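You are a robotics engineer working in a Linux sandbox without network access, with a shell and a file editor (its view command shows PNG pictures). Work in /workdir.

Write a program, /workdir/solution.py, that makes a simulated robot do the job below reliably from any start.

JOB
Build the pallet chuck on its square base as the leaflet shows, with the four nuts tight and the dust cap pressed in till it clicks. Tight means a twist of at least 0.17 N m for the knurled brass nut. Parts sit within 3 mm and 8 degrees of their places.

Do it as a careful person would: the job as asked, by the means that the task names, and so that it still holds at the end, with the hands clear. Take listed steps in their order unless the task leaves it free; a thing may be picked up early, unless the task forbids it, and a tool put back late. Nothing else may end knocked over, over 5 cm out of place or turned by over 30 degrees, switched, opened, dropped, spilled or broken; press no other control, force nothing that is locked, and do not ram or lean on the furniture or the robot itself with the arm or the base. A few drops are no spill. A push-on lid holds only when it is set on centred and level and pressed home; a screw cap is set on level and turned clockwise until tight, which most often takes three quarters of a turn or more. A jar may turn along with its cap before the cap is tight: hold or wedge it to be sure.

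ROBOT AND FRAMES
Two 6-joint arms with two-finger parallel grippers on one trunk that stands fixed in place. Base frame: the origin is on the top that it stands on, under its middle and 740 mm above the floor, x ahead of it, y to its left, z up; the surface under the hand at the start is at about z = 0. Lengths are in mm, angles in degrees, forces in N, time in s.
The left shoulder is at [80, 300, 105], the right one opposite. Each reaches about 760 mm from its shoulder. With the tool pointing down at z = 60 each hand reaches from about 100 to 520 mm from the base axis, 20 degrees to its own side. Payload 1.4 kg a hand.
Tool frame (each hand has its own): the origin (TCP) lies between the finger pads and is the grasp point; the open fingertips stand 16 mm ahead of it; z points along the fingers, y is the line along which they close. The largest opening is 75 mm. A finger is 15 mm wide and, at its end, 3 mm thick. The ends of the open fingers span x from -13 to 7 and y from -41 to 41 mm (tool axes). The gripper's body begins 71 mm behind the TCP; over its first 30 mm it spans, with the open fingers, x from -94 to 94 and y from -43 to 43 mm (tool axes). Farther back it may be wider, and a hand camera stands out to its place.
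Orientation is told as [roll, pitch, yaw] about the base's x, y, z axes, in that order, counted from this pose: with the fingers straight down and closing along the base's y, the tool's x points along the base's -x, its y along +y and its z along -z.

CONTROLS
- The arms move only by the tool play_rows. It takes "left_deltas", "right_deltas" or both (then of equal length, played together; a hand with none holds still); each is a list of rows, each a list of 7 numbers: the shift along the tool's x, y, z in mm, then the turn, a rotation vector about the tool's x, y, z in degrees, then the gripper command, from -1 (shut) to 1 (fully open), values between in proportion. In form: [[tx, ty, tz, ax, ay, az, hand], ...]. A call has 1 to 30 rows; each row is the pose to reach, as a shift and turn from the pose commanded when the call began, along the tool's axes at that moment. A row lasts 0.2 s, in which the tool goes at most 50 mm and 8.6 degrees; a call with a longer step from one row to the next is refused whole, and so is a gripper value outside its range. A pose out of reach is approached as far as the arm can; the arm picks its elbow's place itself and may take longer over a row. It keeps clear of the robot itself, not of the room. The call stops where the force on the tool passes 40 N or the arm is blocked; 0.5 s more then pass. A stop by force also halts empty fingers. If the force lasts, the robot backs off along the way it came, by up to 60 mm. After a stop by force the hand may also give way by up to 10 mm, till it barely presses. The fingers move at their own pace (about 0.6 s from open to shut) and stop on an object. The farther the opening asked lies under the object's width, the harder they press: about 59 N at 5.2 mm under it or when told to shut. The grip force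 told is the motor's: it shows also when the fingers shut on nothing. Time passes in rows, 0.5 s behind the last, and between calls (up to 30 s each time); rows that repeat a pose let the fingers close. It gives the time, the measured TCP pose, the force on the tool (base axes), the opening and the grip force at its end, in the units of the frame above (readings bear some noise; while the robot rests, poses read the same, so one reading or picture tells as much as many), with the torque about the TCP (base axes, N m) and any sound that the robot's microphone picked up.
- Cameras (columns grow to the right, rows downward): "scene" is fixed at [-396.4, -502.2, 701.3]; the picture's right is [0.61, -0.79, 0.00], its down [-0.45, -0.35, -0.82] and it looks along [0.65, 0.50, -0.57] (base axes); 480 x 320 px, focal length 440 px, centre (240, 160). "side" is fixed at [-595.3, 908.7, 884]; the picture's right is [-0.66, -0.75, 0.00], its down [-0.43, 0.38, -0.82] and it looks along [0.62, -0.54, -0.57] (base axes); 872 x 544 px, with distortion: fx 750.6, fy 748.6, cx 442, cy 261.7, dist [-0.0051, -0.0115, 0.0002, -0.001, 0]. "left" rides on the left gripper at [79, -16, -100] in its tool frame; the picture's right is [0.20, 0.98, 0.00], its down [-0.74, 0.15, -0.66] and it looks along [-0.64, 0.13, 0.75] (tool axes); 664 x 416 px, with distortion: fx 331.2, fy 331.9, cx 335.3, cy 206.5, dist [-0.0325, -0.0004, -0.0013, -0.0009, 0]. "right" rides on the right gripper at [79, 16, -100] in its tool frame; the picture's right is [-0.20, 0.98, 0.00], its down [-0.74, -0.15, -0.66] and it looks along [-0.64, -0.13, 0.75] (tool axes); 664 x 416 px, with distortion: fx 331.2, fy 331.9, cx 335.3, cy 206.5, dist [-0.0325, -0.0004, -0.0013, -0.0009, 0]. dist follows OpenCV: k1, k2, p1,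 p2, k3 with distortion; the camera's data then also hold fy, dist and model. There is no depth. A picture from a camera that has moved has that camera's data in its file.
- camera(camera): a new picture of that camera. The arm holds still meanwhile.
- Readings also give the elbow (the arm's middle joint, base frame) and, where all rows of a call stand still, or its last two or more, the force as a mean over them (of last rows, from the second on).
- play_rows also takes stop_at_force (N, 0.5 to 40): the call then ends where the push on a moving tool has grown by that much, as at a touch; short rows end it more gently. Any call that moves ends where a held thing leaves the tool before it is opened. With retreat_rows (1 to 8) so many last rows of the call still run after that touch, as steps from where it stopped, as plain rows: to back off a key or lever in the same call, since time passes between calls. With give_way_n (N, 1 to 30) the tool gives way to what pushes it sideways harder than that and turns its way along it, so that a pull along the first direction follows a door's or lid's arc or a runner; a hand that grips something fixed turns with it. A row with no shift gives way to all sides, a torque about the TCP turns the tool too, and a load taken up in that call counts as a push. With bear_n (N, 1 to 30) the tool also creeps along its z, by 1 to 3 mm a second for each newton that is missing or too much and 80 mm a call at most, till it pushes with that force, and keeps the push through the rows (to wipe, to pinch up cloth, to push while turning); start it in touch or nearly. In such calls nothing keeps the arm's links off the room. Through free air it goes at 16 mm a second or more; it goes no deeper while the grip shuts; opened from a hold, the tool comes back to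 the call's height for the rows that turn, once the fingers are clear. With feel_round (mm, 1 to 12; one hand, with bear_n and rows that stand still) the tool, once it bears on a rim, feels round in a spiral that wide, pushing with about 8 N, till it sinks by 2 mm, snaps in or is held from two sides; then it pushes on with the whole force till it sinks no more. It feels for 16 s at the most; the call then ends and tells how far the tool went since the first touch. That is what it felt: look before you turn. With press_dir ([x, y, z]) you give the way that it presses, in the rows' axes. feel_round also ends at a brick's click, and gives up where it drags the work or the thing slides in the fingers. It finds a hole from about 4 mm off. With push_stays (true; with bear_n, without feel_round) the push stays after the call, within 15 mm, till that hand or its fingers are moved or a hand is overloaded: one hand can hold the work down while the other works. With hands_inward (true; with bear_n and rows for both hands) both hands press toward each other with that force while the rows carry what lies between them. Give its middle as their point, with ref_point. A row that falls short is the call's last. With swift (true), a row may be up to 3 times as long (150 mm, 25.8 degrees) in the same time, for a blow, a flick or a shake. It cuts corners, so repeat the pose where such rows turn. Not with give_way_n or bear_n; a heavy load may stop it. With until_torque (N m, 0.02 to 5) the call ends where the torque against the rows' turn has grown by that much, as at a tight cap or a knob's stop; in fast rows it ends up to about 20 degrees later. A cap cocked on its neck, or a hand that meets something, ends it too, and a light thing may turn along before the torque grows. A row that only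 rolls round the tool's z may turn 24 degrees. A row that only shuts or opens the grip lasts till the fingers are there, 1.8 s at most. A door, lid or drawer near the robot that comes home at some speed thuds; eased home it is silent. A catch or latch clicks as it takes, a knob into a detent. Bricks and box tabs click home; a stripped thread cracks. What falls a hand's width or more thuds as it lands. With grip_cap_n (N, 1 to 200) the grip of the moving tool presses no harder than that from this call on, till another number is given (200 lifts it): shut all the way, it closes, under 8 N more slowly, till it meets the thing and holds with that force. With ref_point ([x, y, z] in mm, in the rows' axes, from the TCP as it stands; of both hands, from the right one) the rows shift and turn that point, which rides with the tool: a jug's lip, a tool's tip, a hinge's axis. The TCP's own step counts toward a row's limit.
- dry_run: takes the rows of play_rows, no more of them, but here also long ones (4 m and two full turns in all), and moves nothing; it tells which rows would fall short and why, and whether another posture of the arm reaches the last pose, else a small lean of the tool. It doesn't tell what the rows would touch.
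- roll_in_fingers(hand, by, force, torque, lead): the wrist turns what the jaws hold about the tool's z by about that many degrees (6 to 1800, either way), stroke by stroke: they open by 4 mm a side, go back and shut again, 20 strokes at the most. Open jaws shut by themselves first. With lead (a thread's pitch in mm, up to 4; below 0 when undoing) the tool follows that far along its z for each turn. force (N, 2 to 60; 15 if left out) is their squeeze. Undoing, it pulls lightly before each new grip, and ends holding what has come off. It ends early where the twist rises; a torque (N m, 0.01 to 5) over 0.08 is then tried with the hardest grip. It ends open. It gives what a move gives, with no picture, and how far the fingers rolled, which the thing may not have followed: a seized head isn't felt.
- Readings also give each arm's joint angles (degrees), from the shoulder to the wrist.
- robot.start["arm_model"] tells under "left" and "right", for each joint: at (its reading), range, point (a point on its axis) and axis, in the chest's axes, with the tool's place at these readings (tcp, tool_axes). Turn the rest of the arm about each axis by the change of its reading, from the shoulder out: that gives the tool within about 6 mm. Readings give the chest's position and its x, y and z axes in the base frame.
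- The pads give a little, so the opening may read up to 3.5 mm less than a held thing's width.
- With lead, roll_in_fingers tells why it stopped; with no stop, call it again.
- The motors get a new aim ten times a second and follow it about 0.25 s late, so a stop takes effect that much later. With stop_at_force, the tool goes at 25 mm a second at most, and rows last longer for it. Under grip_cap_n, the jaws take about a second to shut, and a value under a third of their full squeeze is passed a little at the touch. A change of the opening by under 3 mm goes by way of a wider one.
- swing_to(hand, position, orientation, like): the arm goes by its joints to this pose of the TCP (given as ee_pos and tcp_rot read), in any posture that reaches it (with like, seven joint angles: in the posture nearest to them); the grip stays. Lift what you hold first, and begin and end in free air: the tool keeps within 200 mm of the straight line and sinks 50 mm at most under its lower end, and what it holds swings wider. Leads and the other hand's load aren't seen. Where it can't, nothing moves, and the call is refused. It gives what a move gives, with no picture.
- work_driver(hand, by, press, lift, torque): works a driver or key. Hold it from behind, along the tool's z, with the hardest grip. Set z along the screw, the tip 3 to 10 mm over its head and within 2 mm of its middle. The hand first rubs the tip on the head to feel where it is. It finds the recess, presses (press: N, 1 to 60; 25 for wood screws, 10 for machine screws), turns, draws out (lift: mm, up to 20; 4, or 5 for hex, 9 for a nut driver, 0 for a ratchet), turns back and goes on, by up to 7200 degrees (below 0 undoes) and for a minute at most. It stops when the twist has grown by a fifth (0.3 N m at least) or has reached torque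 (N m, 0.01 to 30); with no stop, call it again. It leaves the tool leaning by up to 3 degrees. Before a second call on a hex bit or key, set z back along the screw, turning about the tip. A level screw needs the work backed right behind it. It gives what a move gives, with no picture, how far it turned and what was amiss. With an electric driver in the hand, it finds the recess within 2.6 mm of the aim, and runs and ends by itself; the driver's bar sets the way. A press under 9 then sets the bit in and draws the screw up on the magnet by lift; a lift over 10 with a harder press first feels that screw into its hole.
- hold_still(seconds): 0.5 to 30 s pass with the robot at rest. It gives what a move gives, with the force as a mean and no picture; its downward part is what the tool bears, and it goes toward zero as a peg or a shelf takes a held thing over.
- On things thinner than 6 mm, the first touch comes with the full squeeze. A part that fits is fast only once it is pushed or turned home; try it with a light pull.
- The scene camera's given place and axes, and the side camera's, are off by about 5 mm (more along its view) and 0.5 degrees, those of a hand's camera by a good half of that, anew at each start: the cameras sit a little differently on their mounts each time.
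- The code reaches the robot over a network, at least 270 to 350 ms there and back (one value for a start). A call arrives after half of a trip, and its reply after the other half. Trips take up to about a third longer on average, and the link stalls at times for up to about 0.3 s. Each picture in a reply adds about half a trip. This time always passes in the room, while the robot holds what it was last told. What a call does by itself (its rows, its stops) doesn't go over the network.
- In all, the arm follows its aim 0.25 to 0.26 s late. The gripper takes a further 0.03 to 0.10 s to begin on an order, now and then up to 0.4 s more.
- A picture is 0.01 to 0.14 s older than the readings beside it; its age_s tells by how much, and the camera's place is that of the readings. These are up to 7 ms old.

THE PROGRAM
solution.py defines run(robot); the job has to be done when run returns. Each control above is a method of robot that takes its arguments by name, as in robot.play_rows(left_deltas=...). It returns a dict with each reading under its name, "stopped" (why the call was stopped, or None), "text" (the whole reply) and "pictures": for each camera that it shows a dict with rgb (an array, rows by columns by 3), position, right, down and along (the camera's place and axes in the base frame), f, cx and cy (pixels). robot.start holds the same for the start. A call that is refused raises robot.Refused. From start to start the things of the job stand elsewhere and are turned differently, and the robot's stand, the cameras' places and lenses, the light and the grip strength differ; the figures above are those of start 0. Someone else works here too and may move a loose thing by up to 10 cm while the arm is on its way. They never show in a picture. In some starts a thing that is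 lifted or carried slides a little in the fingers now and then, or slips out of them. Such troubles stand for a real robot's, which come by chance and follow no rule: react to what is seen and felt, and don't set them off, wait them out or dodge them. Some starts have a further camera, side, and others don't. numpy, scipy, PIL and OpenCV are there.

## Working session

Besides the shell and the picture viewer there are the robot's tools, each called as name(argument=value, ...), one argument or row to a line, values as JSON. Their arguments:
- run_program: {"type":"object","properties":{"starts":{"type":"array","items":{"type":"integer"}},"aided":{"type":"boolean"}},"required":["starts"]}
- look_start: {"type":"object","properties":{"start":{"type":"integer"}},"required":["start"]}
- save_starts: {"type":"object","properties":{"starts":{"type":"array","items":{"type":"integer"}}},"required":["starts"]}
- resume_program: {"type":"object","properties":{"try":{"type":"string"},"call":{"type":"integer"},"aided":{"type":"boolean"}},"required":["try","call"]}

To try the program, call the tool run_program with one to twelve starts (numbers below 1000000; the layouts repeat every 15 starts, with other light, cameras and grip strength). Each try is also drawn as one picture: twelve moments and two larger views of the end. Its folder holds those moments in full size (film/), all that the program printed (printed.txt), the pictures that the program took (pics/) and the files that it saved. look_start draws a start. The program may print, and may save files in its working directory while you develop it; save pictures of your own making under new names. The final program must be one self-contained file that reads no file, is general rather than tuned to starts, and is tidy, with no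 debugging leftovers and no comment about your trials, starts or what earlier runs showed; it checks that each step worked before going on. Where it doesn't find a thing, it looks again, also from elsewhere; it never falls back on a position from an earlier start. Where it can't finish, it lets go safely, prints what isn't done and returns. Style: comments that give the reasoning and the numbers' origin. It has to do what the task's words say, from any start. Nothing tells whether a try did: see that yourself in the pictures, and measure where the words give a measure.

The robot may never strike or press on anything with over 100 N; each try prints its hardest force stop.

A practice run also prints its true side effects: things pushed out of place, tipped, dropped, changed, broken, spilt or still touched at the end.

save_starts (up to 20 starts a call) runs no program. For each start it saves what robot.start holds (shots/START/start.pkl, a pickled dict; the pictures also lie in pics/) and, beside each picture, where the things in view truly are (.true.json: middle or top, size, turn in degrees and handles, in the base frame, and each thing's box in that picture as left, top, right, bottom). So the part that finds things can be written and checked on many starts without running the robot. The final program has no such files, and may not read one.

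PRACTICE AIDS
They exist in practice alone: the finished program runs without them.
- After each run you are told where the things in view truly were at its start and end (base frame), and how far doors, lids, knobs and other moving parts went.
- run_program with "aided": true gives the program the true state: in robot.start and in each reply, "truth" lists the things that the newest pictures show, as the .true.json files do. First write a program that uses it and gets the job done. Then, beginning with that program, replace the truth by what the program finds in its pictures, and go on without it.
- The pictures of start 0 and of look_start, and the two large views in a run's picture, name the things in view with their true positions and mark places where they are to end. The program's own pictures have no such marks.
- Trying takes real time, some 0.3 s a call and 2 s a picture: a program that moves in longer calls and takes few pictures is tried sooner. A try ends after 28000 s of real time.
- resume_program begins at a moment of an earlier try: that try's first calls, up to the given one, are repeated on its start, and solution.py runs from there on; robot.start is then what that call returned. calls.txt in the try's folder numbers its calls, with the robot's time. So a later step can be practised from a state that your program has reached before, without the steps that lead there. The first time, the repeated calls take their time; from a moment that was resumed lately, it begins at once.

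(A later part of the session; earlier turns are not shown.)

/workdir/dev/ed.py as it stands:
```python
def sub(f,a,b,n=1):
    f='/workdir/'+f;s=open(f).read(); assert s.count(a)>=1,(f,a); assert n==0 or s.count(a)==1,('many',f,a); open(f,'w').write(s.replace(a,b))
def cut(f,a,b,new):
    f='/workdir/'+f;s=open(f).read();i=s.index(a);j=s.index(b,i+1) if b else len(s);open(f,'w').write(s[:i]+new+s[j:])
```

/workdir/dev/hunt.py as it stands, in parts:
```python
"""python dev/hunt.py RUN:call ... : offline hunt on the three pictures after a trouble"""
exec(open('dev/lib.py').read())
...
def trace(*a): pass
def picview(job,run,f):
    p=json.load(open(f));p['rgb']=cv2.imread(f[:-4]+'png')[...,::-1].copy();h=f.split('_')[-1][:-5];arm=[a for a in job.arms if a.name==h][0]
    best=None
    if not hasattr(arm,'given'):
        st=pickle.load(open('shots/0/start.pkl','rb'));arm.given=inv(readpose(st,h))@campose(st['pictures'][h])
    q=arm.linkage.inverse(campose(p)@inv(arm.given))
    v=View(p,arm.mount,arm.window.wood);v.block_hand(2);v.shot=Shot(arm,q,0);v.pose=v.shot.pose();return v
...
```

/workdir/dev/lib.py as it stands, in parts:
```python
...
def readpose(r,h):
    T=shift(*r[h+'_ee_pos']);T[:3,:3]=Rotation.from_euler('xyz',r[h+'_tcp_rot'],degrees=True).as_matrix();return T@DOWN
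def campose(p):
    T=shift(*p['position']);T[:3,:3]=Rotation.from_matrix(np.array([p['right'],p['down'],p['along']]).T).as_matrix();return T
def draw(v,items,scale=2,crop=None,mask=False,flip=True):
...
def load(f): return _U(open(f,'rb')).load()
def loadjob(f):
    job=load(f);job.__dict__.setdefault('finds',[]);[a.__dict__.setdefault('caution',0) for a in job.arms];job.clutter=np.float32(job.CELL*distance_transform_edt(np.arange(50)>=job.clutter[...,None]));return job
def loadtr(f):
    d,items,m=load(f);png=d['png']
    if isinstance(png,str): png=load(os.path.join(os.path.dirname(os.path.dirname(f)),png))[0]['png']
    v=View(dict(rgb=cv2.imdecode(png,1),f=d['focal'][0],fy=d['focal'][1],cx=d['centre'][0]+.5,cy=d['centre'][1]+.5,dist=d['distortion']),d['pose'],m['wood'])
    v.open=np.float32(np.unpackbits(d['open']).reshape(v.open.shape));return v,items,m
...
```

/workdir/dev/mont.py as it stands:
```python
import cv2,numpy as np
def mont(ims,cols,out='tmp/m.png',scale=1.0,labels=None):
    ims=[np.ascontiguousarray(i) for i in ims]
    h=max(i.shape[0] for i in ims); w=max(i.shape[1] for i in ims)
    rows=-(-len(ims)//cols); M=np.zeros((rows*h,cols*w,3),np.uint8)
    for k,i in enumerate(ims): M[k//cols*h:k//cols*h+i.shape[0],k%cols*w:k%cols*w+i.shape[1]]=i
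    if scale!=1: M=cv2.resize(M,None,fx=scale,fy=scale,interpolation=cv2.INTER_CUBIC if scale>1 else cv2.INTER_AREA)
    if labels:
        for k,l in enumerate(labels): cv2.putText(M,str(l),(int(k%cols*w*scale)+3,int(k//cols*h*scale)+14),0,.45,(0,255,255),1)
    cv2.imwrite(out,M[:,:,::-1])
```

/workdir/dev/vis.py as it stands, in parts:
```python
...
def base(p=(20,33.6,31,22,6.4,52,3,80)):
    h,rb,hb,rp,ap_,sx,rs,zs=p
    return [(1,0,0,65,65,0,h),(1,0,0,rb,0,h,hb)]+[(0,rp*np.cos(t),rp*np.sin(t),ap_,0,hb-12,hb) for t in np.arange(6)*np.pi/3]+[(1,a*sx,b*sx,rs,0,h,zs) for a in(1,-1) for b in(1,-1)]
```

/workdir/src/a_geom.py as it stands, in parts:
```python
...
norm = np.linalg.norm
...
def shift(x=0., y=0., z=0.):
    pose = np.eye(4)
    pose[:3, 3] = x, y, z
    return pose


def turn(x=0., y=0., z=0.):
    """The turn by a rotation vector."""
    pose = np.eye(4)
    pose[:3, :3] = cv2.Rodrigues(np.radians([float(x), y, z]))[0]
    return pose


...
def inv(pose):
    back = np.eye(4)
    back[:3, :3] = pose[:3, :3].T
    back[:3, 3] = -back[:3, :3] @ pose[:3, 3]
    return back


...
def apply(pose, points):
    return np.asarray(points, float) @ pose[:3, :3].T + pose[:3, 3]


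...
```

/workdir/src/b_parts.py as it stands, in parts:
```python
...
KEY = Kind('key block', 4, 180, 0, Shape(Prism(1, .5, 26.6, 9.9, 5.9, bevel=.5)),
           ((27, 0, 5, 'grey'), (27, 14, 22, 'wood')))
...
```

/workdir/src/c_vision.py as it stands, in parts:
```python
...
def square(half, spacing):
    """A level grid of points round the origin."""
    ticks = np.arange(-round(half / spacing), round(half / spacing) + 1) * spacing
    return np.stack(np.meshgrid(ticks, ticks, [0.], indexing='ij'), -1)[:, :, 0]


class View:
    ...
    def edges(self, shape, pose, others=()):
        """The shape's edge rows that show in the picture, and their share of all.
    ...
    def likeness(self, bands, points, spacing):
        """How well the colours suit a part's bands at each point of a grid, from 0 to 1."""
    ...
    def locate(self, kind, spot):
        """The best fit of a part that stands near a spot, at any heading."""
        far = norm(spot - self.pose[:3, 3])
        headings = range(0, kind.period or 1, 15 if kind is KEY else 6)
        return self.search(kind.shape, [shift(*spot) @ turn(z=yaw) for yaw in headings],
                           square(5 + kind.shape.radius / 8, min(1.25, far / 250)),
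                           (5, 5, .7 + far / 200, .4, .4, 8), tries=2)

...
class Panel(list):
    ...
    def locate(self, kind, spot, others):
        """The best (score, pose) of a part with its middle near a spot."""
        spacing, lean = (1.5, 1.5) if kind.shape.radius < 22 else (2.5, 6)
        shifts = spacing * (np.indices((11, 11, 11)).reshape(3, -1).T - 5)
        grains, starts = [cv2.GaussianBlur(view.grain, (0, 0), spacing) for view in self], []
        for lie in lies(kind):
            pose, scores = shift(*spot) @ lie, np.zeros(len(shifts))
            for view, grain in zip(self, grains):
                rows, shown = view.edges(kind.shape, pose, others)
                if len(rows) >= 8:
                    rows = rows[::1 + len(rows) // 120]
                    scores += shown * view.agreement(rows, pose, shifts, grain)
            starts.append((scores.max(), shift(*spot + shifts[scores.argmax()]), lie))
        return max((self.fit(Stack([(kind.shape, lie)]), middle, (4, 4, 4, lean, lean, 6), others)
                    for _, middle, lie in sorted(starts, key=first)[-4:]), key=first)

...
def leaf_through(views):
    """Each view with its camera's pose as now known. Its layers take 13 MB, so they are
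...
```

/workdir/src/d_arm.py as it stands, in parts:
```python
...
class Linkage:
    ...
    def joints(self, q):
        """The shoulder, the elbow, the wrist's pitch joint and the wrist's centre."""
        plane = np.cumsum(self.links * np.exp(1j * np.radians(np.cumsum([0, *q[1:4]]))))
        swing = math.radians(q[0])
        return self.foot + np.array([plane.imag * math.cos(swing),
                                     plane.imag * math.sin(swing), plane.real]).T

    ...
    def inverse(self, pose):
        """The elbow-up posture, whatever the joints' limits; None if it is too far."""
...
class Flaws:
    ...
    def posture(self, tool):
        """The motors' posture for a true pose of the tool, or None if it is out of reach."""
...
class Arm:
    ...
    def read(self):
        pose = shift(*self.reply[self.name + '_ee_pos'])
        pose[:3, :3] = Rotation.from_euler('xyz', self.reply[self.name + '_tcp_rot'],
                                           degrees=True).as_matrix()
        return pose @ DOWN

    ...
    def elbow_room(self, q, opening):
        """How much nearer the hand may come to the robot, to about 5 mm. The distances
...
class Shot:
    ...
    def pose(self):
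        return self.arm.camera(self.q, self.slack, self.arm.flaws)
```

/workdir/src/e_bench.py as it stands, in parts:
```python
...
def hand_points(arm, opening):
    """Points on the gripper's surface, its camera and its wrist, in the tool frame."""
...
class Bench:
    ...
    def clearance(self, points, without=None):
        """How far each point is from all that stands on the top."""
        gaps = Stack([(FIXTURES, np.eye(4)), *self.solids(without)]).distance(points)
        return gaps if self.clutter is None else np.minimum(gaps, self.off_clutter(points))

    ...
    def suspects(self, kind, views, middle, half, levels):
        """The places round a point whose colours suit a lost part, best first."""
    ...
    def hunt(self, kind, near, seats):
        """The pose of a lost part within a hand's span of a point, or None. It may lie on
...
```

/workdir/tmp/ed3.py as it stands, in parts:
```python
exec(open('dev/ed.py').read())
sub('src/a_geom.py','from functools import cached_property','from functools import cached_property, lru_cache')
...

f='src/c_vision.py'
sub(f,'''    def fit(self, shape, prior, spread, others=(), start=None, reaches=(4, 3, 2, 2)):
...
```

```bash
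cd /workdir; for s in 15 16 17 18 19 21 26 29; do echo == $s; grep -E 'SURVEY|PLAN|DROPPED|FOUND|RIGHT|RESULT|GAVE|TROUBLE|Error|SKIP|!!|END' runs/019_start$s/log.txt | cut -c1-90 | sed 's/key block/key/' | tr '\n' '|'; echo; done
```

```text
== 15
54 SURVEY [6, 5] missing [] [('bas', 339, 98, 11), ('spr', 189, 48, 9), ('bar', 434, 233, |54 PLAN key 0.69 right [ 228.7 -128.8]|71 DROPPED key [ 273.2 -168.7 55.4]|81 FOUND key [ 286.5 -148.2 5.1] 90.46|81 RIGHT 17.40 left 43.00 9.46 20.28 [225.4 129.1 0.5]|107 FOUND key [228. 129.6 -0.7] 1.63|107 RESULT key 0 0.00|107 PLAN nut 1.05 left [345.9 243.8]|123 DROPPED nut [197.4 177.5 48.4]|133 FOUND nut [199.2 177. 0.3] 0.78|139 FOUND nut [199.3 176.6 -0.3] 0.53|139 RESULT nut 0 0.00|139 PLAN spring 0.65 left [189.1 47.6]|156 DROPPED spring [186.2 110.6 56.6]|166 FOUND spring [180.5 112.3 6.4] 90.25|166 RIGHT 1.72 right 43.00 9.25 12.00 [254. -91.1 1. ]|191 FOUND spring [255.6 -92.8 0.2] 0.52|191 RESULT spring 0 0.00|193 END real 698 sim 415|
== 16
54 SURVEY [6, 6] missing [] [('bas', 349, 50, 12), ('bar', 395, 254, 8), ('spr', 396, 155,|54 PLAN spring 0.44 left [190.7 100.2]|68 DROPPED spring [178.1 181. 56. ]|78 FOUND spring [208.3 163.2 5.7] 88.85|78 RIGHT 26.21 left 0.00 88.85 25.24 [186.3 252.9 6. ]|96 RIGHT 0.58 left 36.00 7.56 12.00 [300.8 318.6 0.8]|126 FOUND spring [303.2 318.5 -0.4] 1.11|126 RESULT spring 0 0.00|126 PLAN key 0.52 right [ 241.1 -229.7]|142 DROPPED key [ 224.7 -205.9 54.2]|152 FOUND key [ 234.6 -180.3 6.2] 89.88|152 RIGHT 0.86 right 36.00 8.88 20.39 [ 282.7 -296.7 0.5]|178 FOUND key [ 287.4 -296.6 -0.1] 1.08|178 RESULT key 0 0.00|178 PLAN nut 0.66 right [ 268.1 -113. ]|192 DROPPED nut [ 231.9 -148.7 44.6]|202 FOUND nut [ 222.7 -132.7 -0.3] 0.85|208 FOUND nut [ 222.5 -132.5 0.5] 0.68|208 RESULT nut 0 0.00|210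 END real 710 sim 435|
== 17
54 SURVEY [5, 5] missing [] [('bas', 315, 73, 10), ('bar', 410, 259, 5), ('cov', 422, -118|54 PLAN spring 0.48 right [ 253.2 -171.2]|70 DROPPED spring [ 210.9 -158.6 55.6]|80 FOUND spring [ 233.5 -169. 6.8] 91.73|80 RIGHT 0.77 right 36.00 10.73 12.00 [ 282.3 -290.9 1.1]|108 FOUND spring [ 282.8 -292.4 0. ] 0.41|108 RESULT spring 0 0.00|108 PLAN key 3.58 right [449. -19.]|128 DROPPED key [360.1 -15.3 55.6]|138 FOUND key [374.4 -2.1 -0.4] 0.42|144 RESULT key 1 0.00|144 PLAN nut 21.36 right [ 76. -181.6]|162 DROPPED nut [ 150.5 -160. 47.3]|172 FOUND nut [ 127.7 -175.1 13.1] 99.77|172 RIGHT 0.49 right 36.00 18.77 21.97 [ 294.2 -236.4 3.5]|200 FOUND nut [ 298.5 -237.3 0.2] 0.41|200 RESULT nut 0 0.00|202 END real 696 sim 422|
== 18
54 SURVEY [5, 6] missing [] [('bas', 267, -50, 11), ('cov', 442, -176, 8), ('sea', 237, 27|54 PLAN nut 0.53 right [ 319.3 -270.4]|69 DROPPED nut [ 206.4 -251.8 45.3]|79 TROUBLE not found [ 32.6 -10.2 16. -4.6 2.5 -56.5]|79 GAVE UP not found|80 PLAN spring 0.59 left [157.7 38.2]|95 DROPPED spring [154.5 120. 56. ]|105 FOUND spring [162.7 81.8 5. ] 92.00|105 RIGHT 25.44 left 0.00 92.00 12.00 [186.4 204.8 6.9]|124 RIGHT 25.37 left 0.00 91.67 12.00 [181.1 205.2 6.7]|143 RIGHT 25.40 left 0.00 91.55 12.00 [178.7 207.1 6.7]|168 FOUND spring [179.6 208. 5.5] 90.02|168 RESULT spring 0 90.02|168 PLAN key 0.40 right [ 263.9 -246.3]|184 DROPPED key [ 179.2 -223.4 54.1]|194 FOUND key [ 170.5 -197.6 5.2] 89.15|194 RIGHT 4.41 right 36.00 8.15 19.96 [ 301.7 -279. 0.4]|219 FOUND key [ 303.8 -280. 0. ] 0.99|219 RESULT key 0 0.00|221 END real 736 sim 433|
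== 19
54 SURVEY [6, 6] missing [('key', 1)] [('bas', 353, 24, 12), ('bar', 423, 211, 10), |54 PLAN key 0.50 right [ 217. -251.]|69 DROPPED key [ 208.5 -228.3 55.5]|79 FOUND key [ 199. -202.2 4.2] 89.68|79 RIGHT 0.61 right 36.00 8.68 19.83 [ 280.1 -341.7 0.4]|106 FOUND key [ 280. -343.1 0.1] 1.83|106 RESULT key 1 0.00|106 PLAN nut 0.44 right [ 263.1 -430.7]|120 DROPPED nut [ 217. -353.4 45.1]|130 FOUND nut [ 207.5 -373. 0.1] 0.51|136 FOUND nut [ 207.8 -373. -0.2] 0.72|136 RESULT nut 0 0.00|136 PLAN spring 0.77 left [203.7 28.4]|151 DROPPED spring [140.5 62.8 57.1]|161 FOUND spring [126.1 56.2 -0.8] 0.78|167 FOUND spring [126.1 56. -1.2] 1.35|167 RESULT spring 0 0.00|169 END real 638 sim 361|
== 21
54 SURVEY [7, 5] missing [] [('bas', 261, 97, 12), ('cov', 324, -87, 9), ('nut', 138, 42, |54 PLAN key 23.34 left [ 130.8 -228.6]|69 DROPPED key [145.8 -43.9 54.8]|80 FOUND key [123.2 -74.1 6.1] 89.80|80 RIGHT 25.49 right 0.00 89.80 19.91 [ 195.8 -213.9 6. ]|82 TROUBLE the key is not where it was [ 70.8 7.7 23.7 -30.9 -0.4 -10.3]|89 FOUND key [ 146.1 -140.1 6.6] 90.73|89 RIGHT 7.38 right 36.00 9.73 19.90 [ 259.2 -322.8 0.5]|94   !! play_rows ["right joints allow a turn about the tool's z of: [120.0, -120.0]", 'th|95   !! play_rows ["right joints allow a turn about the tool's z of: [120.0, -120.0]", 'th|96   !! play_rows ["right joints allow a turn about the tool's z of: [120.0, -120.0]", 'th|101   !! play_rows ["right joints allow a turn about the tool's z of: [120.0, -120.0]", 't|119 FOUND key [ 262.9 -324.2 -0.2] 0.92|119 RESULT key 0 0.00|119 PLAN nut 11.31 right [ 136.5 -308.2]|138 DROPPED nut [ 169.9 -308.7 46.7]|148 FOUND nut [ 157.6 -304.8 0.5] 0.22|154 FOUND nut [ 157.3 -304.8 0.3] 0.33|154 RESULT nut 0 0.00|154 PLAN spring 0.79 left [347.4 290.3]|169 DROPPED spring [332.9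 352.1 56.4]|179 FOUND spring [315.7 349.1 6.8] 92.06|179 RIGHT 1.03 left 43.00 11.06 12.00 [298. 373.3 1.2]|205 FOUND spring [297.6 372.2 -0.6] 0.41|205 RESULT spring 0 0.00|207 END real 708 sim 409|
== 26
54 SURVEY [4, 7] missing [] [('bas', 374, -175, 11), ('bar', 176, -180, 7), ('cov', 443, -|54 PLAN nut 2.44 right [ 484. -226.5]|72 DROPPED nut [ 329.1 -283.3 46.7]|82 FOUND nut [ 337. -267.4 -0.6] 1.21|88 FOUND nut [ 337.2 -267.4 -1. ] 0.71|88 RESULT nut 0 0.00|88 PLAN spring 4.21 left [56.2 63.7]|104 DROPPED spring [92. 49.2 57.4]|114 FOUND spring [92.2 45.7 5.4] 90.91|114 RIGHT 25.55 left 20.00 90.91 12.00 [175.5 171.3 6.4]|133 RIGHT 12.38 right 43.00 9.77 12.00 [204.6 -66.8 1. ]|172 FOUND spring [204.3 -58.1 7.2] 90.77|172 RESULT spring 0 90.77|172 PLAN key 4.85 right [ 160.5 -378.1]|187 DROPPED key [ 188.5 -416.2 55. ]|197 FOUND key [ 233.6 -434.4 8.6] 88.36|197 RIGHT 16.14 right 36.00 7.36 11.83 [ 317.4 -408.4 0.8]|227 FOUND key [ 319.8 -409.7 -0.3] 1.05|227 RESULT key 0 0.00|229 END real 772 sim 478|
== 29
54 SURVEY [5, 7] missing [] [('bas', 347, -57, 12), ('nut', 224, -58, 8), ('cov', 387, -23|54 PLAN spring 0.42 right [ 181.5 -120.6]|69 DROPPED spring [ 205.9 -174.3 56.4]|79 FOUND spring [ 163.7 -153.5 6.2] 91.43|79 RIGHT 1.15 right 43.00 10.43 12.00 [ 173.4 -215.5 1.1]|105 FOUND spring [ 170.3 -213. 0.6] 0.59|105 RESULT spring 0 0.00|105 PLAN key 7.33 right [ 559.1 -462.3]|119 DROPPED key [ 495.6 -396.6 55.8]|129 FOUND key [ 508.1 -398.4 0.2] 1.06|135 FOUND key [ 508.4 -399.1 -0.3] 0.99|135 RESULT key 0 0.00|135 PLAN nut 0.64 right [99.5 -6.4]|149 DROPPED nut [ 125. -107. 45.]|159 FOUND nut [132.8 -99.7 12.7] 89.25|159 RIGHT 1.57 left 43.00 8.25 21.97 [275.1 224.5 1.6]|185 FOUND nut [271.2 220. -0.2] 1.67|185 RESULT nut 0 0.00|187 END real 684 sim 392|
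```

```bash
cd /workdir && export OMP_NUM_THREADS=1 OPENBLAS_NUM_THREADS=1; cat dev/show.py; cat tmp/v1.py; awk '$1>=94&&$1<=101' runs/019_start21/log.txt | cut -c1-260; echo; awk '$1>=133&&$1<=172' runs/019_start26/log.txt | cut -c1-130; echo;  awk '$1>=138&&$1<=144' runs/019_start17/log.txt | cut -c1-130; echo; awk '$1>=79&&$1<=79' runs/019_start18/log.txt | cut -c1-130; python tmp/v1.py "s=1 c=416 n=6" 019_start17,0144*hunt 019_start18,0079*hunt 019_start26,013[4-9]*,014*,015* 019_start15,016[6-9]*,017*
```

```text
"""python dev/show.py RUN pattern... [s=scale c=crop n=cols raw=1]"""
exec(open('/workdir/dev/lib.py').read())
if os.path.exists("/workdir/tmp/m.png"): os.remove("/workdir/tmp/m.png")
a=dict(x.split('=') for x in sys.argv[2:] if '=' in x);pats=[x for x in sys.argv[2:] if '=' not in x]
fs=[f for p in pats for f in sorted(glob.glob(f'/workdir/runs/{sys.argv[1]}/tr/{p}*.pkl'))]
ims=[];L=[]
for f in fs:
    v,items,m=loadtr(f);sc=float(a.get('s',2));c=int(a.get('c',0))
    im=cv2.resize(v.rgb,None,fx=sc,fy=sc,interpolation=cv2.INTER_CUBIC);cen=np.array([332,208])*sc
    for k,(sh,T) in enumerate(items):
        rows=v.edges(sh,T,[it for j,it in enumerate(items) if j!=k])[0]
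        if not len(rows): continue
        uv=(v.project(apply(T,rows[:,:3]))+.5)*sc-.5
        if k==0: cen=(uv.max(0)+uv.min(0))/2
        if 'raw' not in a:
            for u in uv: cv2.circle(im,(int(round(u[0])),int(round(u[1]))),1 if sc>2 else 0,[(0,255,0),(255,0,255),(0,255,255)][k%3],-1)
    if 'tip' in a: cen=v.project(apply(m['tool'],[0,0,15]))*sc
    if c:
        x=int(np.clip(cen[0]-c//2,0,im.shape[1]-c));y=int(np.clip(cen[1]-c//2,0,im.shape[0]-c));im=im[y:y+c,x:x+c]
    ims.append(im[::-1,::-1]);L.append(f.split('/')[-3].split('start')[1]+':'+os.path.basename(f)[:-4])
mont(ims,int(a.get('n',4)),labels=L);print(len(ims))
import subprocess,cv2,numpy as np,sys
rows=[]
for a in sys.argv[2:]:
    run,*p=a.split(',')
    subprocess.run(['python','dev/show.py',run,*p,*sys.argv[1].split()]);rows.append(cv2.imread('tmp/m.png'))
w=max(r.shape[1] for r in rows);cv2.imwrite('tmp/m.png',np.vstack([np.pad(r,((0,0),(0,w-r.shape[1]),(0,0))) for r in rows]))
94   !! play_rows ["right joints allow a turn about the tool's z of: [120.0, -120.0]", 'the right forearm leant on something, up to 7 N']
95   !! play_rows ["right joints allow a turn about the tool's z of: [120.0, -120.0]", 'the right forearm leant on something, up to 6 N']
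96   !! play_rows ["right joints allow a turn about the tool's z of: [120.0, -120.0]", 'the right forearm leant on something, up to 4 N']
101   !! play_rows ["right joints allow a turn about the tool's z of: [120.0, -120.0]", 'the right forearm leant on something, up to 5 N']
101 grip [-2.1 0.3 -4. -0.1 -1.1 -0.2] lag[3.9 7. 2.5] F[0. 2. 3.] w19.1

133 RIGHT 12.38 right 43.00 9.77 12.00 [204.6 -66.8 1. ]
137 pick 0.49 1.00 [ -0.1 1.8 -15.2 0.6 -0. 0. ]
145 pick 0.50 1.00 [-0.2 1.6 3. -1. -0. -0. ]
153 grip [-3.4 7.9 0.7 -1.3 -0.6 1.4] lag[ 3.5 11.7 2.6] F[-4. -4. -0.] w11.3
158 down 26.80 lag[0.7 0.4 2. ] F[ 0. -1. 1.] w11.3
159 down 14.82 lag[ 0.6 -0.1 1.9] F[ 0. -1. 1.] w11.3
160 down 4.62 lag[0.5 0.3 1.5] F[0. 2. 0.] w11.3
161 down 1.49 lag[0.1 0.7 2. ] F[-0. 0. 1.] w11.3
162 down -1.58 lag[ 0.4 -0.1 2.3] F[ 0. -2. 1.] w11.3
163 down -1.68 lag[ 0.2 -0.7 5.6] F[-1. -1. 3.] w11.4
172   spot [198.4 -46.4 6. ] 0.74 0.74 [198.1 -47.2 7. ] 90.77
172 hunt
172 hunt
172 hunt
172 FOUND spring [204.3 -58.1 7.2] 90.77
172 RESULT spring 0 90.77
172 PLAN key block 4.85 right [ 160.5 -378.1]

138   spot [312.5 118.1 77.6] 0.21 -0.09 [307.7 109.5 69.4] 88.28
138   spot [269.9 70.8 77.6] 0.30 0.00 [274.3 68. 79.2] 91.56
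138   spot [317.2 28.3 77.6] 0.21 -0.09 [316.4 34.3 72. ] 97.14
138   spot [359.8 75.6 77.6] 0.33 0.03 [354.3 56.3 87.1] 96.73
138   spot [303.2 -98.1 30. ] 0.24 -0.76 [ 300. -105.3 22.1] 96.25
138   spot [315.2 -32.1 30. ] 0.30 -0.70 [316. -32.3 13. ] 87.83
138   spot [510.2 39.9 6. ] 0.47 0.27 [517.5 44.5 13.3] 90.90
138   spot [ 435.2 -101.1 30. ] 0.31 -0.69 [ 436.5 -109.5 22.6] 90.80
138   spot [ 510.2 -140.1 30. ] 0.55 0.35 [ 514.3 -132. 26.4] 89.87
138   spot [510.2 63.9 6. ] 0.40 0.20 [516.4 72.2 14.8] 89.33
138   spot [ 393.2 -110.1 30. ] 0.35 0.15 [ 403.6 -110.7 31.5] 91.48
138   spot [381.2 -2.1 22. ] 0.58 0.58 [374.5 -2.1 12.9] 0.42
138 hunt
138 hunt
138 hunt
138 FOUND key block [374.4 -2.1 -0.4] 0.42
144   spot [312.5 118.1 77.6] 0.31 0.01 [314. 114.2 64.5] 88.72
144   spot [269.9 70.8 77.6] 0.30 0.00 [275.3 77.8 84.8] 89.99
144   spot [317.2 28.3 77.6] 0.21 -0.09 [324.2 37.8 74.4] 89.76
144   spot [359.8 75.6 77.6] 0.24 -0.06 [359.6 79.3 77.5] 84.57
144   spot [311.4 -29.1 30. ] 0.33 -0.67 [315.1 -30.3 16. ] 79.07
144   spot [302.4 -98.1 30. ] 0.31 -0.69 [301.8 -94.1 20.3] 3.95
144   spot [377.4 -2.1 30. ] 0.45 0.15 [370.6 0.6 17.2] 89.46
144   spot [ 401.4 -131.1 30. ] 0.37 0.17 [ 407.9 -135.2 30.9] 88.31
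144   spot [ 455.4 -125.1 14. ] 0.27 0.07 [ 455.1 -120.6 18.2] 90.22
144   spot [ 392.4 -110.1 30. ] 0.36 -0.64 [ 400.4 -112.4 21.5] 92.70
144   spot [ 419.4 -116.1 46. ] 0.28 0.08 [ 410.3 -117. 37.6] 88.54
144   spot [431.4 -98.1 30. ] 0.29 0.09 [ 428.5 -104.6 34.1] 88.87
144 hunt
144 hunt
144 hunt
144 RESULT key block 1 0.00
144 PLAN nut 21.36 right [ 76. -181.6]

79   spot [ 275.7 -191.8 22. ] 0.83 -0.17 [ 279.2 -192.6 7.4] 0.53
79   spot [ 134.7 -194.8 22. ] 0.46 -0.54 [ 133.8 -193.2 13.2] 0.74
79   spot [ 266.7 -206.8 30. ] 0.38 0.08 [ 266.4 -214. 33. ] 93.12
79   spot [ 287.7 -179.8 6. ] 0.38 -0.62 [ 280.4 -188.9 6.9] 89.09
79   spot [ 257.7 -188.8 30. ] 0.18 -0.12 [ 258.4 -183.2 42.1] 89.74
79   spot [ 134.7 -179.8 6. ] 0.32 -0.68 [ 135.1 -190.8 5.7] 90.75
79   spot [ 134.7 -212.8 30. ] 0.32 0.12 [ 135.5 -209.4 23.7] 2.53
79   spot [ 266.7 -200.8 6. ] 0.82 -0.18 [ 279.3 -192.5 7.4] 0.74
79 hunt
79 hunt
79 hunt
79 TROUBLE not found [ 32.6 -10.2 16. -4.6 2.5 -56.5]
79 GAVE UP not found
3
3
2
5
```

View /workdir/runs/019_start18/film.png

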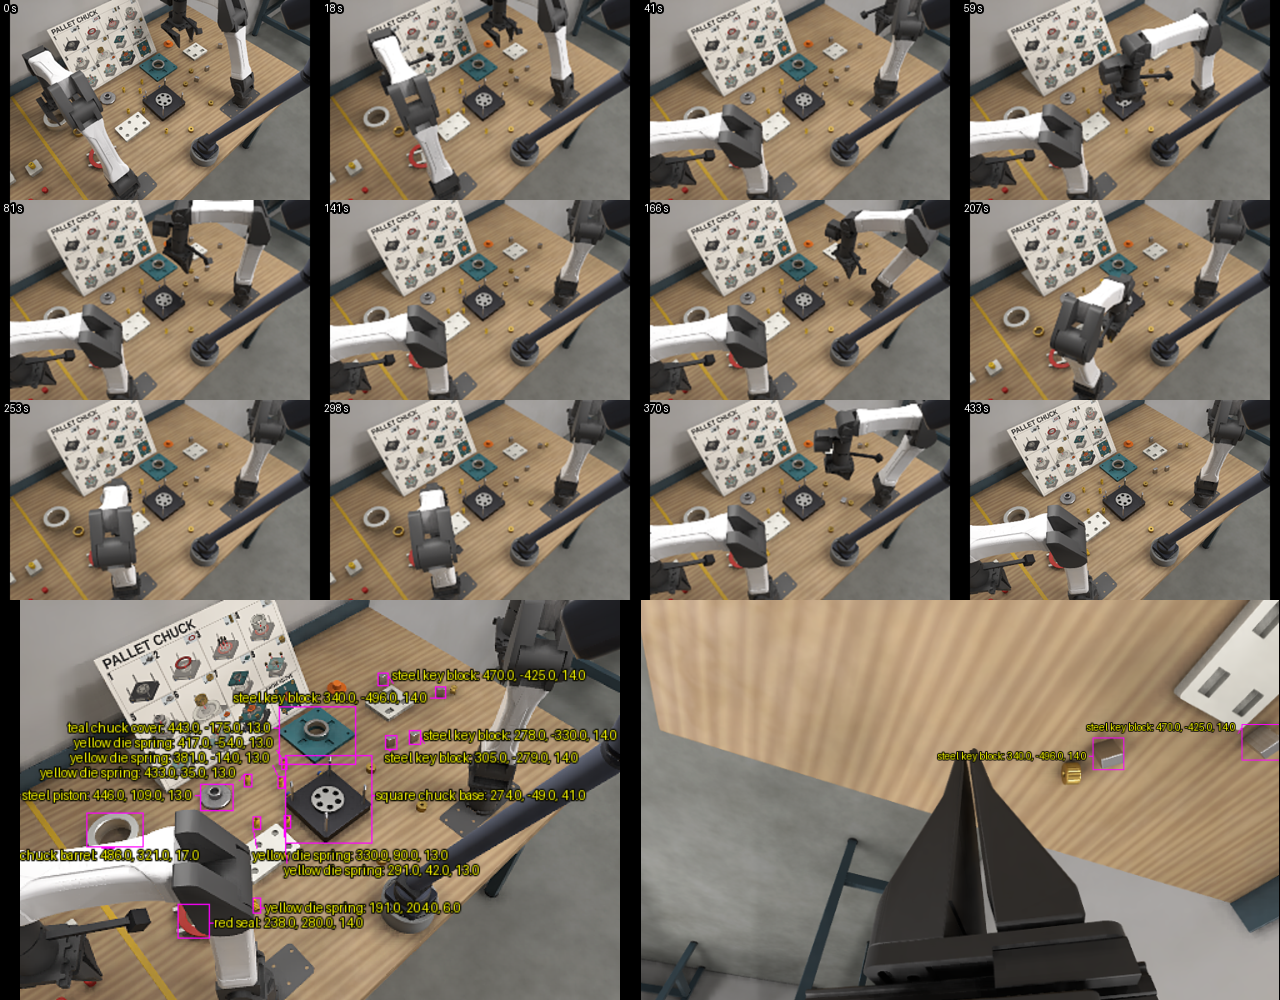

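View /workdir/tmp/m.png

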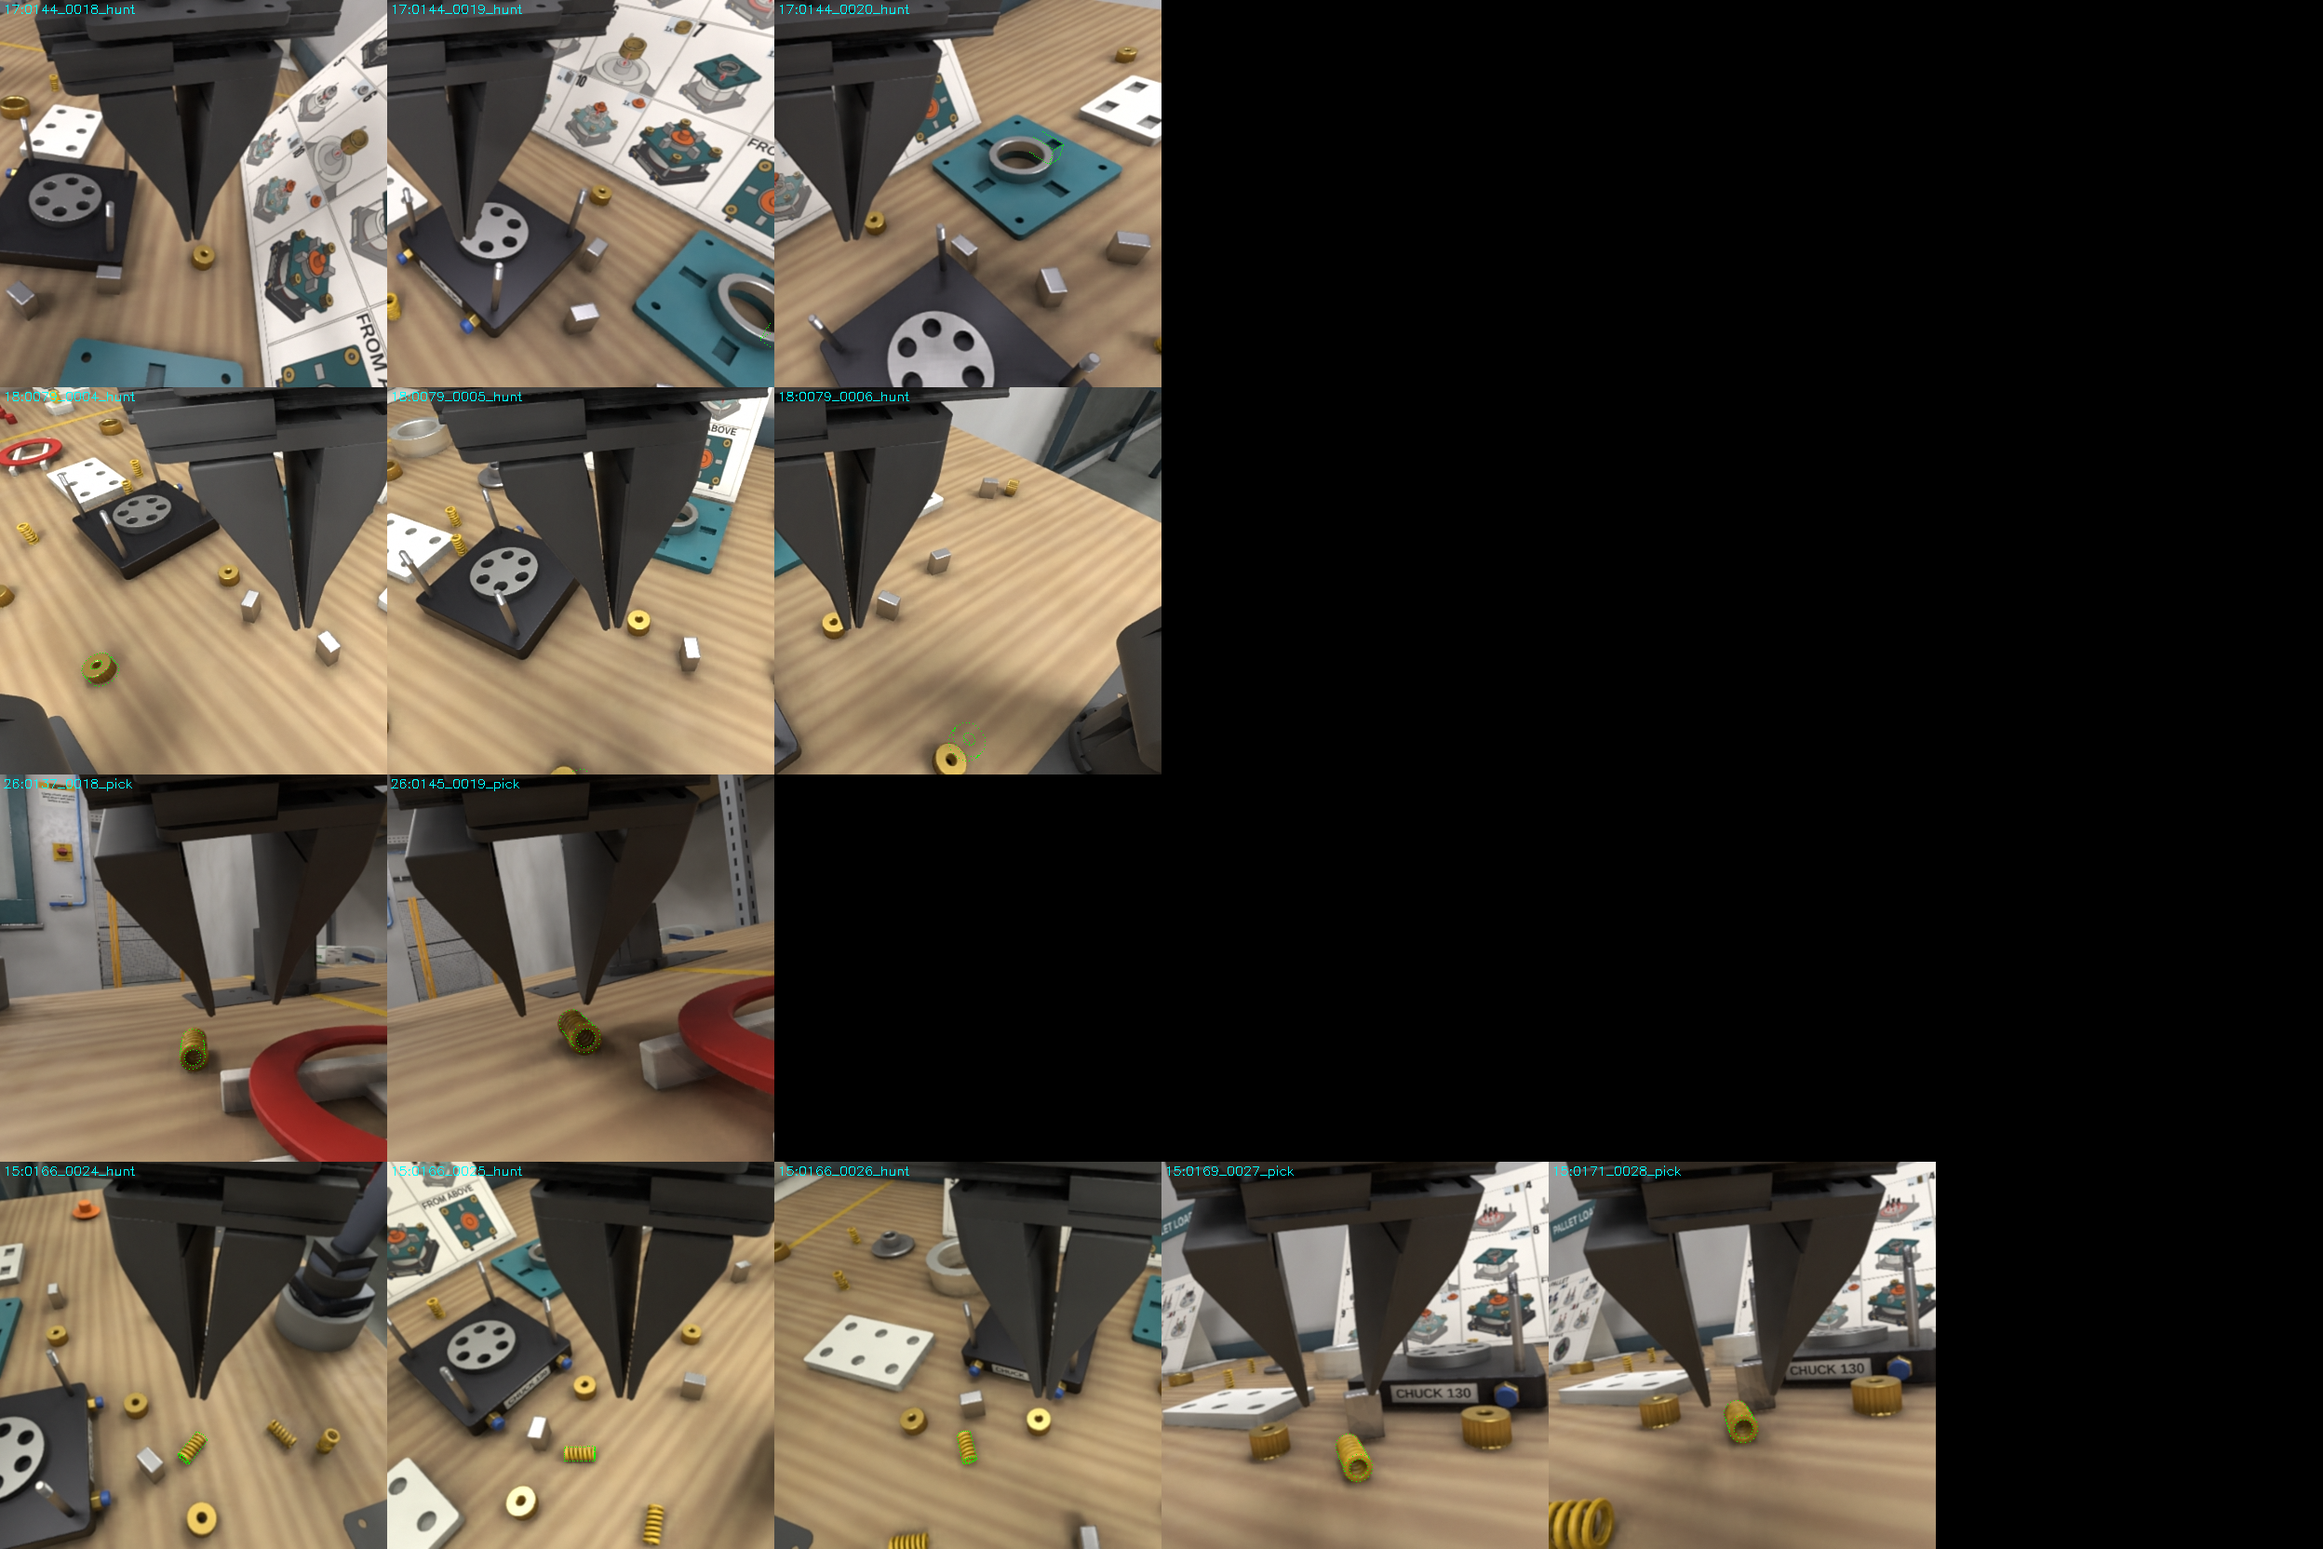

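```bash
cd /workdir && export OMP_NUM_THREADS=1 OPENBLAS_NUM_THREADS=1; cat > tmp/t1.py <<'E'
exec(open('dev/lib.py').read())
for run,st,pat in (('019_start21',71,'009*pick'),('019_start26',105,'014*pick'),('019_start26',105,'013*pick')):
    fs=sorted(glob.glob(f'runs/{run}/state_*.pkl'),key=lambda f:abs(int(f.split('_')[-1][:-4])-st));job=loadjob(fs[0])
    for f in sorted(glob.glob(f'runs/{run}/tr/{pat}*')):
        v,it,m=loadtr(f);arm=[a for a in job.arms if a.name==m['arm']][0];q=arm.flaws.posture(m['tool'])
        J=arm.linkage.joints(q);print(f[-20:],q,J.round(),'tcp',m['tool'][:3,3],'cam',v.pose[:3,3])
        body=hand_points(arm,30);P=apply(m['tool'],body);g=job.clearance(P);i=np.argsort(g)[:3];print(np.c_[body[i],P[i],g[i]].round())
        print('links',norm(np.linspace(*J[[0,3],:2],20),axis=1).min(),'room',arm.elbow_room(q,30))
E
python tmp/t1.py; grep -h leant runs/01[4-9]*/texts.txt | cut -c1-20 | wc -l;  grep -l leant runs/01[4-9]*/texts.txt; grep -h leant runs/017*/texts.txt | sed 's/play_rows.*]",//' | head -20; python - <<'E'
import glob
print(sorted(glob.glob('/workdir/runs/019_start21/film/*')))
E
grep -E '^(94|101) ' runs/019_start21/calls.txt
```

```text
r/0091_0011_pick.pkl [62.02 31.47  9.04 -3.4  -1.9  -0.27] [[  69. -282.  105.]
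 [ 134. -161.  330.]
 [ 240.   38.  217.]
 [ 219.   -1.  158.]] tcp [ 157.08 -118.72   44.95] cam [ 141.49 -117.92  171.2 ]
[[   8.  -18.   16.  166. -141.   36.   20.]
 [   8.  -18.   16.  166. -141.   36.   20.]
 [   8.  -18.   12.  168. -139.   40.   21.]]
links 193.8699741800516 room 49.99140915155972
r/0093_0012_pick.pkl [61.98 33.08  9.47 -5.24 -1.66 -0.31] [[  69. -282.  105.]
 [ 137. -155.  326.]
 [ 241.   40.  205.]
 [ 220.    0.  146.]] tcp [ 157.45 -117.29   33.6 ] cam [ 142.39 -116.22  159.91]
[[   8.  -18.   16.  166. -139.   25.   21.]
 [   8.  -18.   16.  166. -139.   25.   21.]
 [ -94.  -50.  -66.  254.  -38.   32.   22.]]
links 194.0520361866774 room 52.251398302558414
r/0145_0019_pick.pkl [ 68.63  55.46 -44.54  -8.96  42.59  96.92] [[  67. -281.  105.]
 [ 147.  -79.  255.]
 [ 238.  156.  267.]
 [ 237.  153.  193.]] tcp [180.73 164.78  31.77] cam [297.22 114.36  49.72]
[[ 112.   -4. -107.  331.  127.   33.   16.]
 [   8.  -21.  -14.  202.  181.   36.   23.]
 [   8.  -21.  -14.  202.  181.   36.   23.]]
links 165.4428503456796 room 46.94617539840732
r/0137_0018_pick.pkl [ 66.57  57.45 -51.67  -9.49  42.19 100.61] [[  68. -282.  105.]
 [ 156.  -78.  247.]
 [ 256.  152.  282.]
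 [ 258.  156.  208.]] tcp [209.25 186.69  45.48] cam [325.4  135.55  63.59]
[[  8. -15.  16. 209. 204.  30.  14.]
 [  8. -15.  16. 209. 204.  30.  14.]
 [  8. -18.  16. 209. 207.  31.  15.]]
links 174.48025150714759 room 71.16703032360371
4
runs/019_start21/texts.txt
['/workdir/runs/019_start21/film/00_0s.png', '/workdir/runs/019_start21/film/01_18s.png', '/workdir/runs/019_start21/film/02_41s.png', '/workdir/runs/019_start21/film/03_58s.png', '/workdir/runs/019_start21/film/04_81s.png', '/workdir/runs/019_start21/film/05_104s.png', '/workdir/runs/019_start21/film/06_170s.png', '/workdir/runs/019_start21/film/07_205s.png', '/workdir/runs/019_start21/film/08_243s.png', '/workdir/runs/019_start21/film/09_289s.png', '/workdir/runs/019_start21/film/10_364s.png', '/workdir/runs/019_start21/film/11_409s.png']
94 218.5 s play_rows
101 227.6 s play_rows
```

```bash
cd /workdir && export OMP_NUM_THREADS=1 OPENBLAS_NUM_THREADS=1; cat > tmp/t1.py <<'E'
exec(open('dev/lib.py').read())
import json
st0=pickle.load(open('shots/0/start.pkl','rb'));num=lambda f:int(re.findall(r'(\d+)[_.]',os.path.basename(f))[0])
st,log,_=pickle.load(open('runs/006_start0/log.pkl','rb'));print(log[0]['c'].keys())
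for run in ('019_start26','019_start15'):
    job=loadjob(f'runs/{run}/state_54.pkl')
    calls=[int(l.split()[0]) for l in open(f'runs/{run}/texts.txt') if l.split()[1]=='camera']
    fs=dict(zip(calls,sorted([f for f in glob.glob(f'runs/{run}/pics/*.json') if num(f)>0 and 'true' not in f],key=num)))
    for f in sorted(glob.glob(f'runs/{run}/tr/*pick*')):
        v,it,m=loadtr(f);h=m['arm'];arm=[a for a in job.arms if a.name==h][0];q=arm.flaws.posture(m['tool'])
        q2=arm.linkage.inverse(campose(json.load(open(fs[num(f)])))@inv(inv(readpose(st0,h))@campose(st0['pictures'][h])))
        print(num(f),h,q,q2-q if q is not None else None)
E
python tmp/t1.py
```

```text
dict_keys(['stopped', 'text', 'taken', 'truth', 'pictures'])
57 right [  4.61  30.51  -7.66 -28.24  -1.22 -96.51] [ 0.21 -0.02  0.06  0.02 -0.11 -0.2 ]
59 right [  4.71  31.41  -5.43 -30.65  -1.37 -96.9 ] [ 0.25  0.03 -0.07  0.13 -0.08 -0.23]
91 left [-70.47   3.74  28.86 -23.23 -13.04  52.43] [-0.14  0.08 -0.11  0.02  0.07 -0.04]
93 left [-70.77   4.98  31.01 -26.1  -12.9   52.7 ] [-0.07  0.05 -0.24  0.24  0.   -0.1 ]
116 left [-78.59 -13.06  44.08 -48.88  -4.92  -6.51] [ 0.04 -0.01 -0.01  0.02 -0.03 -0.18]
118 left [-78.83 -11.6   45.93 -51.67  -4.47  -5.92] [-0.04 -0.02  0.03 -0.04  0.01 -0.1 ]
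137 right [ 66.57  57.45 -51.67  -9.49  42.19 100.61] [ 0.04  0.94 -1.44  0.85  0.07  0.01]
145 right [ 68.63  55.46 -44.54  -8.96  42.59  96.92] [-0.07  0.9  -1.64  0.98  0.12  0.19]
174 right [-62.41 -15.42  44.49 -23.51   2.76 -28.16] [ 0.04 -0.25  0.09  0.11 -0.06 -0.25]
176 right [-64.61 -16.05  48.03 -26.67   3.38 -31.46] [-0.01 -0.36  0.13  0.08 -0.02 -0.22]
199 right [-47.86  28.67  10.71  -9.11   3.97 -11.35] [-0.09 -0.09  0.02 -0.03 -0.01 -0.14]
201 right [-48.47  29.95  12.81 -11.94   4.22 -11.01] [-0.02 -0.16  0.12 -0.1  -0.05 -0.12]
57 right [ 46.12   3.75  25.67 -29.68   0.52   3.98] [-0.04 -0.26  0.21  0.01 -0.05  0.17]
59 right [ 46.11   4.9   27.51 -32.68   0.52   4.19] [-0.19 -0.32  0.3  -0.08 -0.06  0.15]
84 left [-69.03  23.21  11.6  -76.38  18.87  18.23] [-0.27 -0.02  0.07 -0.1   0.32  0.13]
86 left [-68.85  23.8   14.51 -79.92  18.23  16.98] [-0.06 -0.07  0.11 -0.09  0.18  0.12]
109 left [-13.11   8.42  22.72 -39.37   2.04  -5.31] [-0.04 -0.3   0.4  -0.18  0.1   0.17]
111 left [-13.02   9.15  24.63 -42.12   2.12  -5.4 ] [-0.03 -0.19  0.25 -0.13  0.01  0.17]
141 left [-63.62  14.43  13.21 -27.96   2.51   1.79] [-0.27 -0.25  0.3  -0.14  0.05  0.25]
143 left [-63.65  14.86  16.04 -31.33   2.51   1.73] [-0.27 -0.19  0.23 -0.06  0.06  0.23]
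169 right [ 80.92  16.29  19.32 -70.14 -27.88 -36.96] [ 0.2  -0.31  0.41 -0.15 -0.1  -0.04]
171 right [ 80.92  17.2   22.41 -74.21 -27.9  -35.85] [ 0.14 -0.27  0.41 -0.15 -0.12 -0.06]
```

```bash
cd /workdir && export OMP_NUM_THREADS=1 OPENBLAS_NUM_THREADS=1; python - <<'E'
exec(open('dev/ed.py').read())
sub('src/c_vision.py',"shifts = spacing * (np.indices((11, 11, 11)).reshape(3, -1).T - 5)","shifts = spacing * (np.indices((11, 11, 17)).reshape(3, -1).T - (5, 5, 11))")
sub('src/c_vision.py','of a part with its middle near a spot."""','of a part with its middle or its top near a spot."""')
s=open('dev/hunt.py').read();i=s.index('def picview');j=s.index('def one')
open('dev/lib.py','a').write('import json\n'+s[i:j]+'''def picviews(job,run,a,b):
    num=lambda f:int(re.findall(r'(\\d+)[_.]',os.path.basename(f))[0])
    calls=[int(l.split()[0]) for l in open(f'runs/{run}/texts.txt') if l.split()[1]=='camera']
    fs=sorted([f for f in glob.glob(f'runs/{run}/pics/*.json') if num(f)>0 and 'true' not in f],key=num)
    return [picview(job,run,f) for f,c in zip(fs,calls) if a<=c<=b]
''')
E
cat > tmp/t1.py <<'E'
exec(open('dev/lib.py').read())
job=loadjob('runs/019_start19/state_54.pkl');V=picviews(job,'019_start19',0,54);T=shift(621,-305,0)@turn(z=-30);ims=[]
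for i,v in enumerate(leaf_through(V)):
    rows,sh=v.edges(KEY.shape,T)
    if sh>.3:
        pts=square(40,2)+T[:3,3];L=v.likeness(KEY.bands,pts,2)[15:26,15:26].max();f=v.locate(KEY,T[:3,3])
        print(i,round(norm(v.pose[:3,3]-T[:3,3])),L,f.score,f.pose[:3,3]);ims.append(draw(v,[(KEY.shape,f.pose)],2,300))
mont(ims,6)
t0=time.time();print(list(islice(job.suspects(KEY,V[:18],job.base.pose[:3,3],600,[10]),12)),time.time()-t0)
E
python tmp/t1.py
```

```text
6 693 0.36285096 0.33140725 [ 614.   -305.36    1.51]
7 685 0.037270345 0.24748313 [ 617.96 -302.3     0.8 ]
8 711 0.00083967956 0.19479148 [ 628.57 -300.45    0.48]
9 580 0.862444 0.45044518 [ 624.37 -306.91    0.28]
12 421 0.98138094 0.48637846 [ 620.89 -305.29    0.16]
14 426 0.4026895 0.21576297 [ 616.75 -309.55   -0.14]
20 516 0.53435856 0.4704323 [ 622.42 -308.74    0.85]
24 590 0.31468877 0.2051235 [ 615.42 -310.85   -0.55]
[array([199.67, 336.43,  10.  ]), array([340.67, 600.43,  10.  ]), array([244.67, 336.43,  10.  ]), array([247.67, 438.43,  10.  ]), array([361.67, 561.43,  10.  ]), array([ -58.33, -254.57,   10.  ]), array([-61.33, 165.43,  10.  ]), array([ -58.33, -440.57,   10.  ]), array([ 202.67, -254.57,   10.  ]), array([ -58.33, -230.57,   10.  ]), array([ 535.67, -269.57,   10.  ]), array([340.67, 570.43,  10.  ])] 0.6550703048706055
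```

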